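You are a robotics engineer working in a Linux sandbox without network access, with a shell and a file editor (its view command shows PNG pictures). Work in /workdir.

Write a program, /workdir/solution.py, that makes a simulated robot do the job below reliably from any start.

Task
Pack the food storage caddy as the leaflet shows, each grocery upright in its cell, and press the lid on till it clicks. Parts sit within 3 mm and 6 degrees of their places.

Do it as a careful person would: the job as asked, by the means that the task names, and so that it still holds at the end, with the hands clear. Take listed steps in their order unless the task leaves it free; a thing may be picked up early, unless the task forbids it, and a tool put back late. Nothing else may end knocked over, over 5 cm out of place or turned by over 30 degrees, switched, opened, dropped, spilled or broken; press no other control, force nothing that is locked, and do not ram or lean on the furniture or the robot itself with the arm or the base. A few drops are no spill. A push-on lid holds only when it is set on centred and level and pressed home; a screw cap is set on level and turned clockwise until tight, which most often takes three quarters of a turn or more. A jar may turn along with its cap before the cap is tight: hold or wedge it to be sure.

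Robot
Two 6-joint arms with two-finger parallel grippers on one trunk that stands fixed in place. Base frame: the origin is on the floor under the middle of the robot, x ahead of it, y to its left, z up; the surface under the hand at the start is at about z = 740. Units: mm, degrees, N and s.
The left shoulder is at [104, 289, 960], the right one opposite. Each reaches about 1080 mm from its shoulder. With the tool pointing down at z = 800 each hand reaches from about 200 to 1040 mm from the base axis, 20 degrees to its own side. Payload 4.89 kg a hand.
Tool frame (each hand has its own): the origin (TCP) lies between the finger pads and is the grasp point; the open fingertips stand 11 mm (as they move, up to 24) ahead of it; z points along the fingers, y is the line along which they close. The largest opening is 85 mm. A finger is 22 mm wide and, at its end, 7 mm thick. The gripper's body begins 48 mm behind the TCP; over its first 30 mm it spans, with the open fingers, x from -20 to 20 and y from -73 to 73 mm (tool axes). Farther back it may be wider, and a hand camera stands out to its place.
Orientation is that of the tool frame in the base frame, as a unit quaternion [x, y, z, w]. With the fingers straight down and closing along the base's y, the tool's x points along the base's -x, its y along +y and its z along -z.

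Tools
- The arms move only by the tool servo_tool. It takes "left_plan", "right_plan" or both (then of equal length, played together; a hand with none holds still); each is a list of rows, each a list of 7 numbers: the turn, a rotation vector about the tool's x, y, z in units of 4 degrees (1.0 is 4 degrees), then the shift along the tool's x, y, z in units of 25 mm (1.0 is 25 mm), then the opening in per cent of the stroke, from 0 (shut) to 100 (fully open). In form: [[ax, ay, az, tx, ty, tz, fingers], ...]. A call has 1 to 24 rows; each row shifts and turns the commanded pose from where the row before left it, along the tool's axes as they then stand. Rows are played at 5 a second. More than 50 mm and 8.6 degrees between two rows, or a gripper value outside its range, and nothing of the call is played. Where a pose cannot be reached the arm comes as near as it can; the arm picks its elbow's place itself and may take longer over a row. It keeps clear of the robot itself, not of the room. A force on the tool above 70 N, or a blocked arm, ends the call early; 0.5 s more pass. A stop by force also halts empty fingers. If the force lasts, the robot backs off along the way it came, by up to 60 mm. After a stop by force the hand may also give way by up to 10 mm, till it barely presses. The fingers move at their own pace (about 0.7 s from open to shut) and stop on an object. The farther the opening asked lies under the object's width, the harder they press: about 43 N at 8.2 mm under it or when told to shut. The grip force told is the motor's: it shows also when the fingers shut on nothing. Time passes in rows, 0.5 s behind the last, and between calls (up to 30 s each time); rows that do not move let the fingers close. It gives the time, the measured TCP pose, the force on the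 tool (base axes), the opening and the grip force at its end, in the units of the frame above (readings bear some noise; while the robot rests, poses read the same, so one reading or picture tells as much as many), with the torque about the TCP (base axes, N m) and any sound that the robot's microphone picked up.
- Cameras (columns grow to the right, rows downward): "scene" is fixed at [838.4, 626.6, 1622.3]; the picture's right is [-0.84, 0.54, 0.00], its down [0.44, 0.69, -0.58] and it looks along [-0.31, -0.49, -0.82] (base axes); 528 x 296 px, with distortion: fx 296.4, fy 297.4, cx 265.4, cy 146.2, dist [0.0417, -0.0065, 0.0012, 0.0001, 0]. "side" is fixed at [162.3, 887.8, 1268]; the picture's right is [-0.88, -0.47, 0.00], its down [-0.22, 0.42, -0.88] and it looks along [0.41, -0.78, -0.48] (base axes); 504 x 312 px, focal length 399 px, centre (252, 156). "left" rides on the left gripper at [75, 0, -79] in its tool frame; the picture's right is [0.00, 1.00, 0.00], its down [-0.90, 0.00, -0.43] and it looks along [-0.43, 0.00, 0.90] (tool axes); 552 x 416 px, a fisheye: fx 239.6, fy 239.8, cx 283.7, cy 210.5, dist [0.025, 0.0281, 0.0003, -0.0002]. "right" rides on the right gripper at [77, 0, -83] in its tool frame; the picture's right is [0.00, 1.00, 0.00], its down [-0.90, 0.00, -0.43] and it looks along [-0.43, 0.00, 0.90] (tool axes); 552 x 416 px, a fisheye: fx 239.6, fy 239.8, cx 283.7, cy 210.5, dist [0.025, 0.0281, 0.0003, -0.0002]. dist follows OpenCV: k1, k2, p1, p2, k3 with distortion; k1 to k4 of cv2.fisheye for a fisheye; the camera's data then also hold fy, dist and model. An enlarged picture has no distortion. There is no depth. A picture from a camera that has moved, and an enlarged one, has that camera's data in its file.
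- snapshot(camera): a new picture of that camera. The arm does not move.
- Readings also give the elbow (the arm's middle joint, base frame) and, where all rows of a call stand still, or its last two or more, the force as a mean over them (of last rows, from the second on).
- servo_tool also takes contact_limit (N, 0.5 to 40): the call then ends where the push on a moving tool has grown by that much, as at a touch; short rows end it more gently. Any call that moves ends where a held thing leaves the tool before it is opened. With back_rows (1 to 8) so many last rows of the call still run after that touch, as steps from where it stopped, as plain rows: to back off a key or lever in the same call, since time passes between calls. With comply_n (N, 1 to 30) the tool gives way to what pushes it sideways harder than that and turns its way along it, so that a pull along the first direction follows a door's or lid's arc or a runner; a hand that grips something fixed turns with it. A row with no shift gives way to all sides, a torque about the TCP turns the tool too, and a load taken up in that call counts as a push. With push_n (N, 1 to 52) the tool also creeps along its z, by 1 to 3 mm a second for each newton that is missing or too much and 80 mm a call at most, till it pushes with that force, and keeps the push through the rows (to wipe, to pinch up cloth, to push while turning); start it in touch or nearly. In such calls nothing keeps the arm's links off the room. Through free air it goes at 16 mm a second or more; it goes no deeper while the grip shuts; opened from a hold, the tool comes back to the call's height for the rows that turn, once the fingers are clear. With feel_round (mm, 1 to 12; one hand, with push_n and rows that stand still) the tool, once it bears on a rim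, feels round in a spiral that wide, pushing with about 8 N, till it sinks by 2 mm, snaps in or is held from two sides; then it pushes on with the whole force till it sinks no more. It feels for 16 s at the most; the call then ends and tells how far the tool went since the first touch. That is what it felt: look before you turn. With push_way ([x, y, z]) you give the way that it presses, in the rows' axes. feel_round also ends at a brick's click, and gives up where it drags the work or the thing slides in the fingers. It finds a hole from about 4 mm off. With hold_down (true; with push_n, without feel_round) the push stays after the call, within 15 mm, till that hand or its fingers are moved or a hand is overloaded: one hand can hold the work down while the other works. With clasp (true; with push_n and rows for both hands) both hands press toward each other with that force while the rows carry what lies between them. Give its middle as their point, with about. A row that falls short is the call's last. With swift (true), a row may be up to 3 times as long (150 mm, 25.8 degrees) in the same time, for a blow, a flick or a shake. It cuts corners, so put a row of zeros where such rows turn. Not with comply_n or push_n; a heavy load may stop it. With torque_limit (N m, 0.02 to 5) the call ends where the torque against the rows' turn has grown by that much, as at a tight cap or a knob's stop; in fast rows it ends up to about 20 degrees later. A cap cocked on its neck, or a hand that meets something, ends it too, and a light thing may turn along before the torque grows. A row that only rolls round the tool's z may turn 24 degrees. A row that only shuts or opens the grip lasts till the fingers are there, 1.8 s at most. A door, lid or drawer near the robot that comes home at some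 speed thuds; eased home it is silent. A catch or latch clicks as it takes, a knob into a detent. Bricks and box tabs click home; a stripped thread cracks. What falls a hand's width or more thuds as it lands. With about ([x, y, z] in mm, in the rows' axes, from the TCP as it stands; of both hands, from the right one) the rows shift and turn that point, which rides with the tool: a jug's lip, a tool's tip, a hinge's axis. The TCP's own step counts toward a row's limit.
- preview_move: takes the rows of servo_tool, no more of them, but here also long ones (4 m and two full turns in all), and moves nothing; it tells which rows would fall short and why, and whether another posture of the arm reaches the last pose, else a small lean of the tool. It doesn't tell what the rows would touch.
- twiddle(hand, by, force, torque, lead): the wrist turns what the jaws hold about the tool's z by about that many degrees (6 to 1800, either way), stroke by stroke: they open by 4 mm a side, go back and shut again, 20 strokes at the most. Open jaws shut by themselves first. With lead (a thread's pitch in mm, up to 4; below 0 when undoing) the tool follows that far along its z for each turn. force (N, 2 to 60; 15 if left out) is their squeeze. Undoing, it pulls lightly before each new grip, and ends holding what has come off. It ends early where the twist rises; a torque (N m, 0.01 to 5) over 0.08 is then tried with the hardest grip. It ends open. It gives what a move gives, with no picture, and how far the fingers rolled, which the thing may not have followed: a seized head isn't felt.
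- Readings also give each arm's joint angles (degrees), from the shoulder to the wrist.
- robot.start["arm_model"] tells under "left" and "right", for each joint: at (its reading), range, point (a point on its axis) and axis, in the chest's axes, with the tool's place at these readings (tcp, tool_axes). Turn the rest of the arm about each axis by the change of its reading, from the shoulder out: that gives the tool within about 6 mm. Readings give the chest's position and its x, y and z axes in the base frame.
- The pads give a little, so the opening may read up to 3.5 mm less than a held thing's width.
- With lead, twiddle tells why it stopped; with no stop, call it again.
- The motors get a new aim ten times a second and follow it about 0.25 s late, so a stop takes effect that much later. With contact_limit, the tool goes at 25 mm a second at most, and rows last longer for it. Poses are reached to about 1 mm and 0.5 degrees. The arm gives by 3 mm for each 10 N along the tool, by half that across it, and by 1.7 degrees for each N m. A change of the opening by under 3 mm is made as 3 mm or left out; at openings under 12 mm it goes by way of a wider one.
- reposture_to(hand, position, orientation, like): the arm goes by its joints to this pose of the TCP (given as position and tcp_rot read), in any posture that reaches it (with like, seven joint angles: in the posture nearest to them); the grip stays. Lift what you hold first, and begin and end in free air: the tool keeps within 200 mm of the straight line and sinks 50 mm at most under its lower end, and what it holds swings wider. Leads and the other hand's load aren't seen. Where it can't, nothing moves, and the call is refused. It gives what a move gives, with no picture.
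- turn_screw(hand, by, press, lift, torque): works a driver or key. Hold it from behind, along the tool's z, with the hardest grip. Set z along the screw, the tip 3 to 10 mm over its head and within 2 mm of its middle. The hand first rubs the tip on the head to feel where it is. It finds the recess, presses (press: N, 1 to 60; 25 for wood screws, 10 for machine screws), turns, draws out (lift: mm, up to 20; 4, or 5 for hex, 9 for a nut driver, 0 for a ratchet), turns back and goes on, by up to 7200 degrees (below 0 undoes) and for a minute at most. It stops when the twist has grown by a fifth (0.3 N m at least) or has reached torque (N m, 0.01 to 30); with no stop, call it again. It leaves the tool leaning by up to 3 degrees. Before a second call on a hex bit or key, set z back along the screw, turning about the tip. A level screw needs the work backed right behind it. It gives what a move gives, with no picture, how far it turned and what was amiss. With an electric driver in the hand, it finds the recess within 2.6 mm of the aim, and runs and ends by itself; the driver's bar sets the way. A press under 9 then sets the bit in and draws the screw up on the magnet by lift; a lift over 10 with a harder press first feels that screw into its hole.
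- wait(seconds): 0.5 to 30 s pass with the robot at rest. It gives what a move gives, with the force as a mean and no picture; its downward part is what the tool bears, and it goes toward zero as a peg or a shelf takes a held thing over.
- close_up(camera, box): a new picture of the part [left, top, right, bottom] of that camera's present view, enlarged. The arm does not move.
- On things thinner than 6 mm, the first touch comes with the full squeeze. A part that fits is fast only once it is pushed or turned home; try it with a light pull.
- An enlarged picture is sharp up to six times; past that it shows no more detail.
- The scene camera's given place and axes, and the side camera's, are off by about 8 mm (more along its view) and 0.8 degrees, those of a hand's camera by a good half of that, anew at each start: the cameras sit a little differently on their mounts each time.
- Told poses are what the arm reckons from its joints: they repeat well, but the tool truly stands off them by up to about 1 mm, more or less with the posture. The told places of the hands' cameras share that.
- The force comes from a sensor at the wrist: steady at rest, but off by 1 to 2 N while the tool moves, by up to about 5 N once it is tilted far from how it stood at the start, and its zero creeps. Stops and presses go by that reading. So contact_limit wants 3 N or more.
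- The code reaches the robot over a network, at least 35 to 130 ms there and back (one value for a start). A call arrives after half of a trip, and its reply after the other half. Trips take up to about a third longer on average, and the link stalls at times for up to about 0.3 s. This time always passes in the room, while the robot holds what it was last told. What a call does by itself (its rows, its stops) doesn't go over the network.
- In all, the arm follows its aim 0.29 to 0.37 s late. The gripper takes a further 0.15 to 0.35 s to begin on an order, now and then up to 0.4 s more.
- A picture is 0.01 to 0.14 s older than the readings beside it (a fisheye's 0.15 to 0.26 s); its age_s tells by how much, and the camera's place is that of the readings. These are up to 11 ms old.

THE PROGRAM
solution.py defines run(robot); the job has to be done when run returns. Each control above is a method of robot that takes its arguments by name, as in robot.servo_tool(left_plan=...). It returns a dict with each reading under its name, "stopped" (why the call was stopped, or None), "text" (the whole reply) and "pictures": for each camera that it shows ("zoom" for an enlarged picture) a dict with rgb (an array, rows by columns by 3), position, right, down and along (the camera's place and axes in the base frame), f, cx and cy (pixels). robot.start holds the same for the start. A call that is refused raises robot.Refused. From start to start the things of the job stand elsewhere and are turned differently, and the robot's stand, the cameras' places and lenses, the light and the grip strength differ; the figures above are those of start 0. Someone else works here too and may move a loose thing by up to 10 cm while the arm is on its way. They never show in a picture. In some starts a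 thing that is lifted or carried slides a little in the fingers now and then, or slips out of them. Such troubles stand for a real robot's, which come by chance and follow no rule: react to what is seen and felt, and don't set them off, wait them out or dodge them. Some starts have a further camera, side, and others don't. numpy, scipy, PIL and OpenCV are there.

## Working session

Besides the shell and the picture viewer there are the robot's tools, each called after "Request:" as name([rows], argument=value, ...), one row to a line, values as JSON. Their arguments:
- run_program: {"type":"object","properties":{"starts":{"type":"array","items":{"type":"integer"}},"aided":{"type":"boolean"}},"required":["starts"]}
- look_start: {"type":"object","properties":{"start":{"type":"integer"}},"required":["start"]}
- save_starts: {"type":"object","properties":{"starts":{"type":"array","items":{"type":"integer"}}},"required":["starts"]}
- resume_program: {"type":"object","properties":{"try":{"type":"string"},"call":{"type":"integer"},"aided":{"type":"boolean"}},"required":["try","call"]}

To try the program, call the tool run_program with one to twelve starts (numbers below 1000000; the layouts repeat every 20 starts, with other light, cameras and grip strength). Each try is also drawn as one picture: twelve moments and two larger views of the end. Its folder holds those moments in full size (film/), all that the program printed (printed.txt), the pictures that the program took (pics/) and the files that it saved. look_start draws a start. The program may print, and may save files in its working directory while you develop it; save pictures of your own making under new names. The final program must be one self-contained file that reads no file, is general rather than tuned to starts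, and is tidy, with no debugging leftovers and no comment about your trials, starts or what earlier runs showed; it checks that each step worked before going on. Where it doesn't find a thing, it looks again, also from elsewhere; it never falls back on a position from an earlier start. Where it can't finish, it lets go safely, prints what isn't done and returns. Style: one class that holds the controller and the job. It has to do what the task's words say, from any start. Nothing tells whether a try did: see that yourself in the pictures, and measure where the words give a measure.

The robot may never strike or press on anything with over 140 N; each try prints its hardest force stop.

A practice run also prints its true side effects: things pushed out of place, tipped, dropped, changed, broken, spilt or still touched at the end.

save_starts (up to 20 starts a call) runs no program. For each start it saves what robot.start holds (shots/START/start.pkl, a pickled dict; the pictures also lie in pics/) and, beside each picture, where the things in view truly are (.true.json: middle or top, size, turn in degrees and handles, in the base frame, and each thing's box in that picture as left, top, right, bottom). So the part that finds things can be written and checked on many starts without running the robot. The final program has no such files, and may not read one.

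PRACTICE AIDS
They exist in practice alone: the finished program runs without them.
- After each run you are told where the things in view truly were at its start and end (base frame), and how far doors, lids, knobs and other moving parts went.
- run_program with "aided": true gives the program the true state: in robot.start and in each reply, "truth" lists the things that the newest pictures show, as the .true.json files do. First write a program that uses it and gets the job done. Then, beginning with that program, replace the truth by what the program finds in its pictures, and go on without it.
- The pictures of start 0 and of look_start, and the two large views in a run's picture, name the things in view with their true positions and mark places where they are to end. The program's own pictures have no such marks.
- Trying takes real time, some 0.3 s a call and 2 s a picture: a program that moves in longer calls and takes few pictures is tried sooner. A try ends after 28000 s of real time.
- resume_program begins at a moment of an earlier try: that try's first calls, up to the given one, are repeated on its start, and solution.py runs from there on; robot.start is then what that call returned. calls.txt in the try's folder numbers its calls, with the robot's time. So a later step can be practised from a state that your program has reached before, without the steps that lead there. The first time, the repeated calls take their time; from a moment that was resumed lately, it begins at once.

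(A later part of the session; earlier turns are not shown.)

```bash
cd /workdir; for r in 56 58 61 62; do echo "== $r"; grep -E "RETRIEVE|SETBACK|MOVED|SEARCHED|LAY" runs/036_start$r/log.txt | cut -c1-170 | head -40; done
```

```text
== 56
[55] LAY saltine stack caddy 0.03240000000000005 [647.29  96.2  740.  ]
[69]    MOVED saltine stack [650.  68. 788.] yaw -172.0 tilt 45 nearest before 171 tool at [654.4  40.5 859.8]
[71]    MOVED saltine stack [653.  46. 764.] yaw -172.0 tilt 90 nearest before 33 tool at [654.8  40.5 815.6]
[77]    MOVED saltine stack [627.  42. 764.] yaw -172.0 tilt 90 nearest before 26 tool at [714.5  44.5 781.7]
[115] SEARCHED saltine stack fallen [629.  42. 767.] tilt 90 err [-3. -0. -3.] true tilt 90
[115]  RETRIEVE saltine stack cost 10.7 left tilt 8 roll 121 grip [ 9.  0. 20.] [-1.  0. -0.] gape 68.5 skew 0 squeeze 9.0
[115] SETBACK (roll)
[122]    MOVED saltine stack [658.  47. 764.] yaw -172.0 tilt 90 nearest before 5 tool at [620.6  41.7 813.7]
[123] SETBACK the saltine stack had to be drawn clear
[160] SEARCHED saltine stack fallen [659.  48. 765.] tilt 89 err [-1. -1. -1.] true tilt 90
[160]  RETRIEVE saltine stack cost 9.8 left tilt 1 roll 117 grip [ 9.  0. 20.] [-1. -0. -0.] gape 68.5 skew 0 squeeze 8.7
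[160] SETBACK (roll)
[165]    MOVED saltine stack [690.  51. 764.] yaw -172.0 tilt 90 nearest before 32 tool at [649.4  46.3 813.6]
[166] SETBACK the saltine stack had to be drawn clear
[203] SEARCHED saltine stack fallen [691.  51. 765.] tilt 89 err [-1. -0. -1.] true tilt 90
[203]  RETRIEVE saltine stack cost 1.1 left tilt 1 roll 116 grip [ 9. -0. 20.] [-1. -0. -0.] gape 68.5 skew 0 squeeze 0.0
[213]    MOVED saltine stack [ 479.    0. 1010.] yaw 180.0 tilt 46 nearest before 288 tool at [ 450.8 -561.1 1098.2]
[243] LAY jar lid 0.0 [301.71 228.26 740.  ]
[258]    MOVED salsa jar [323. 215. 789.] yaw 132.0 tilt 45 nearest before 392 tool at [349.7 198.4 861.8]
[260]    MOVED salsa jar [341. 200. 766.] yaw 59.0 tilt 90 nearest before 33 tool at [349.5 198.3 816.3]
[266]    MOVED salsa jar [354. 224. 766.] yaw 61.0 tilt 90 nearest before 27 tool at [320.2 147.3 782. ]
[299] SEARCHED jar fallen [357. 225. 766.] tilt 90 err [-3. -1. -0.] true tilt 90
[299]  RETRIEVE jar cost 58.3 left tilt 41 roll 7 grip [ 9.  0. 20.] [-1. -0. -0.] gape 69 skew 0 squeeze 36.8
[299] SETBACK (roll)
[306] SETBACK the jar had to be drawn clear
[335] SEARCHED jar fallen [342. 204. 767.] tilt 89 err [-4. -1. -1.] true tilt 90
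[335]  RETRIEVE jar cost 5.5 left tilt 21 roll -4 grip [ 9.  0. 20.] [-1. -0. -0.] gape 59 skew 0 squeeze 1.2
[344]    MOVED salsa jar [ 479.    1. 1008.] yaw 70.0 tilt 46 nearest before 304 tool at [ 449.6 -559.1 1099.6]
== 58
[55] LAY can caddy 19.428598436956865 [730.77 115.77 740.  ]
[55] LAY saltine stack lid 0.6847713484673388 [431.96 206.51 740.  ]
[58]    MOVED saltine stack [ 584. -121.  783.] yaw 136.0 tilt 0 nearest before 61 tool at [ 640.3 -141.   917.7]
[59] SETBACK lay the saltine stack is not where it was
[59] LAY jar caddy 0.20250000000000007 [ 587.29 -103.77  740.  ]
[74]    MOVED salsa jar [ 722. -124.  780.] yaw -29.0 tilt 180 nearest before 11 tool at [ 646.4 -109.9  901.9]
[117] SEARCHED saltine stack standing [ 584. -123.  783.] tilt 1 err [-0.  2. -0.] true tilt 0
[145] SEARCHED jar fallen [ 719. -125.  781.] tilt 177 err [ 3.  1. -1.] true tilt 180
[145]  RETRIEVE jar cost 4.9 right tilt 44 roll -53 grip [ 6.  0. 14.] [-0.71  0.    0.71] gape 69 skew 0 squeeze 0.0
[156]    MOVED salsa jar [ 481.    2. 1011.] yaw -153.0 tilt 69 nearest before 357 tool at [ 450.5  560.7 1100.2]
[183] LAY can lid 0.4587215930946698 [430.72 205.07 740.  ]
[199]    MOVED tomato paste can [454. 186. 793.] yaw 24.0 tilt 45 nearest before 149 tool at [475.1 167.3 864.3]
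[201]    MOVED tomato paste can [473. 166. 766.] yaw 49.0 tilt 90 nearest before 39 tool at [476.3 167.4 816.2]
[207]    MOVED tomato paste can [490. 187. 766.] yaw 50.0 tilt 90 nearest before 27 tool at [437.3 119.1 781.7]
[238] SEARCHED can fallen [491. 185. 767.] tilt 89 err [-1.  2. -1.] true tilt 90
[238]  RETRIEVE can cost 49.9 left tilt 46 roll -9 grip [ 8. -0. 20.] [-1. -0. -0.] gape 62 skew 0 squeeze 26.3
[238] SETBACK (roll)
[245] SETBACK the can had to be drawn clear
[275] SEARCHED can fallen [475. 166. 767.] tilt 88 err [-1.  1. -1.] true tilt 90
[275]  RETRIEVE can cost 4.5 left tilt 16 roll -20 grip [ 8. -0. 20.] [-1. -0. -0.] gape 62 skew 0 squeeze 1.5
[284]    MOVED tomato paste can [ 481.    0. 1007.] yaw -32.0 tilt 47 nearest before 231 tool at [ 451.6 -559.7 1099.2]
== 61
[55] LAY saltine stack lid 0.2637138258674014 [351.53 257.37 740.  ]
[68]    MOVED saltine stack [378. 243. 789.] yaw -117.0 tilt 45 nearest before 366 tool at [404.7 230.4 862.4]
[70]    MOVED saltine stack [399. 233. 764.] yaw -116.0 tilt 90 nearest before 34 tool at [404.9 230.4 817. ]
[76]    MOVED saltine stack [410. 257. 764.] yaw -117.0 tilt 90 nearest before 26 tool at [378.8 175.8 781.9]
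[114] SEARCHED saltine stack fallen [410. 259. 765.] tilt 91 err [-0. -2. -1.] true tilt 90
[114]  RETRIEVE saltine stack cost 91.5 left tilt 1 roll -24 grip [ 9. -0. 20.] [-1. -0. -0.] gape 58.5 skew 0 squeeze 89.5
[114] SETBACK (roll)
[118]    MOVED caddy lid [479. 331. 777.] yaw -27.0 tilt 0 nearest before 6 tool at [414.4 267.8 825.2]
[120]    MOVED saltine stack [396. 228. 764.] yaw -117.0 tilt 90 nearest before 6 tool at [401.1 239.2 812.5]
[120] SETBACK the saltine stack had to be drawn clear
[157] SEARCHED saltine stack fallen [396. 230. 765.] tilt 90 err [-0. -2. -1.] true tilt 90
[157]  RETRIEVE saltine stack cost 12.2 left tilt 1 roll -19 grip [ 9.  0. 20.] [-1. -0. -0.] gape 58.5 skew 0 squeeze 10.2
[157] SETBACK (roll)
[162]    MOVED saltine stack [387. 211. 764.] yaw -114.0 tilt 90 nearest before 19 tool at [400.4 239.1 812.7]
[163] SETBACK the saltine stack had to be drawn clear
[200] SEARCHED saltine stack fallen [386. 213. 765.] tilt 90 err [-0. -2. -1.] true tilt 90
[200]  RETRIEVE saltine stack cost 1.4 left tilt 0 roll -12 grip [ 9.  0. 20.] [-1. -0. -0.] gape 68.5 skew 0 squeeze 0.0
[209]    MOVED saltine stack [ 478.    1. 1013.] yaw 180.0 tilt 44 nearest before 310 tool at [ 450.  -561.5 1098.5]
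[237] LAY jar caddy 1.21767677130533 [511.73 -90.16 740.  ]
[251]    MOVED salsa jar [486. -77. 790.] yaw 134.0 tilt 45 nearest before 184 tool at [459.4 -62.9 864.5]
[253]    MOVED salsa jar [465. -62. 766.] yaw 61.0 tilt 90 nearest before 35 tool at [458.9 -62.3 817.3]
[260]    MOVED salsa jar [475. -44. 766.] yaw -117.0 tilt 90 nearest before 21 tool at [ 432.9 -117.3  781.8]
[291] SEARCHED jar fallen [474. -42. 766.] tilt 90 err [ 1. -3. -0.] true tilt 90
[291]  RETRIEVE jar cost 33.7 right tilt 46 roll -43 grip [ 9.  0. 20.] [-1. -0. -0.] gape 59 skew 0 squeeze 10.9
[291]  RETRIEVE saltine stack cost -0.6 left tilt 0 roll 93 grip [-0.  0. 83.] [ 0. -0. -1.] gape 68.5 skew 0 squeeze 0.0
[308] SETBACK (made room)
[308]  RETRIEVE jar cost 9.4 left tilt 1 roll 13 grip [ 9.  0. 20.] [-1. -0. -0.] gape 69 skew 0 squeeze 7.7
[308] SETBACK (roll)
[314]    MOVED salsa jar [466. -69. 766.] yaw 63.0 tilt 90 nearest before 7 tool at [475.2 -33.  815.4]
[315] SETBACK the jar had to be drawn clear
[344] SEARCHED jar fallen [464. -70. 767.] tilt 88 err [ 1. -3. -1.] true tilt 90
[344]  RETRIEVE jar cost 3.7 left tilt 16 roll 19 grip [ 9.  0. 20.] [-1.  0. -0.] gape 59 skew 0 squeeze 0.4
[353]    MOVED salsa jar [ 479.    1. 1009.] yaw -119.0 tilt 47 nearest before 233 tool at [ 450.1 -559.3 1099.5]
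== 62
[54] LAY can caddy 3.3202839652721 [ 533.98 -161.59  740.  ]
[67]    MOVED tomato paste can [ 564. -158.  791.] yaw -93.0 tilt 45 nearest before 239 tool at [ 592.1 -153.5  862.2]
[69]    MOVED tomato paste can [ 590. -157.  766.] yaw -83.0 tilt 90 nearest before 36 tool at [ 591.7 -153.5  816.7]
[75]    MOVED tomato paste can [ 585. -129.  766.] yaw -81.0 tilt 90 nearest before 28 tool at [ 603.4 -211.8  781.1]
[76]    MOVED tomato paste can [ 586. -136.  766.] yaw -81.0 tilt 90 nearest before 7 tool at [ 596.9 -165.7  781.5]
[105] SEARCHED can fallen [ 587. -136.  766.] tilt 90 err [-1. -0. -0.] true tilt 90
[105]  RETRIEVE can cost 12.5 left tilt 7 roll 45 grip [ 8.  0. 20.] [-1. -0. -0.] gape 72 skew 0 squeeze 10.7
[105] SETBACK (roll)
[112] SETBACK the can had to be drawn clear
[141] SEARCHED can fallen [ 591. -157.  767.] tilt 88 err [-1. -1. -1.] true tilt 90
[141]  RETRIEVE can cost 8.5 right tilt 24 roll 10 grip [ 8.  0. 22.] [-0.97 -0.   -0.26] gape 62 skew 0 squeeze 0.1
[152]    MOVED tomato paste can [ 478.    3. 1010.] yaw -11.0 tilt 39 nearest before 285 tool at [ 450.6  559.8 1100. ]
[182] LAY saltine stack lid 0.17639999999999997 [557.96 215.25 740.  ]
[201]    MOVED saltine stack [556. 170. 764.] yaw -91.0 tilt 90 nearest before 437 tool at [554.9 157.2 814.1]
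[208]    MOVED saltine stack [530. 174. 765.] yaw -26.0 tilt 90 nearest before 26 tool at [614.9 152.  782. ]
[246] SEARCHED saltine stack fallen [530. 174. 765.] tilt 90 err [-1.  0. -1.] true tilt 90
[246]  RETRIEVE saltine stack cost 89.6 left tilt 0 roll 97 grip [ 9. -0. 20.] [-1.  0. -0.] gape 58.5 skew 0 squeeze 87.4
[246] SETBACK (roll)
[254] SETBACK the saltine stack had to be drawn clear
[291] SEARCHED saltine stack fallen [560. 172. 765.] tilt 90 err [-0. -0. -1.] true tilt 90
[291]  RETRIEVE saltine stack cost 12.0 left tilt 1 roll 97 grip [ 9.  0. 20.] [-1. -0. -0.] gape 58.5 skew 0 squeeze 9.8
[291] SETBACK (roll)
[296]    MOVED saltine stack [592. 171. 764.] yaw -125.0 tilt 90 nearest before 36 tool at [550.6 173.6 812.9]
[297] SETBACK the saltine stack had to be drawn clear
[334] SEARCHED saltine stack fallen [592. 171. 765.] tilt 90 err [-0. -0. -1.] true tilt 90
[334]  RETRIEVE saltine stack cost 1.7 left tilt 0 roll 97 grip [ 9.  0. 20.] [-1.  0. -0.] gape 68.5 skew 0 squeeze 0.0
[345]    MOVED saltine stack [ 481.   -2. 1009.] yaw -91.0 tilt 44 nearest before 305 tool at [ 452.2 -561.  1099.6]
```

```bash
cd /workdir; awk 'length > 120 {print FILENAME": "FNR}' dev/main.py; python - <<'E'
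import ast,re,collections
src=open('dev/main.py').read(); tree=ast.parse(src)
names=[n.name for n in ast.walk(tree) if isinstance(n,ast.FunctionDef)]+[t.id for n in tree.body if isinstance(n,ast.Assign) for t in n.targets if isinstance(t,ast.Name)]
for n in names:
    if len(re.findall(r'\b'+n+r'\b',src))<2: print('unused',n)
for f in ast.walk(tree):
    if isinstance(f,ast.FunctionDef):
        st={x.id for x in ast.walk(f) if isinstance(x,ast.Name) and isinstance(x.ctx,ast.Store)}|{a.arg for a in f.args.args}
        ld={x.id for x in ast.walk(f) if isinstance(x,ast.Name) and isinstance(x.ctx,ast.Load)}
        u=[x for x in st-ld if x not in('_','self')]
        if u: print(f.name,u)
E
cp dev/main.py solution.py; python -m py_compile solution.py; grep -n "truth\|open(" solution.py
```

```text
unused run
unused __init__
```

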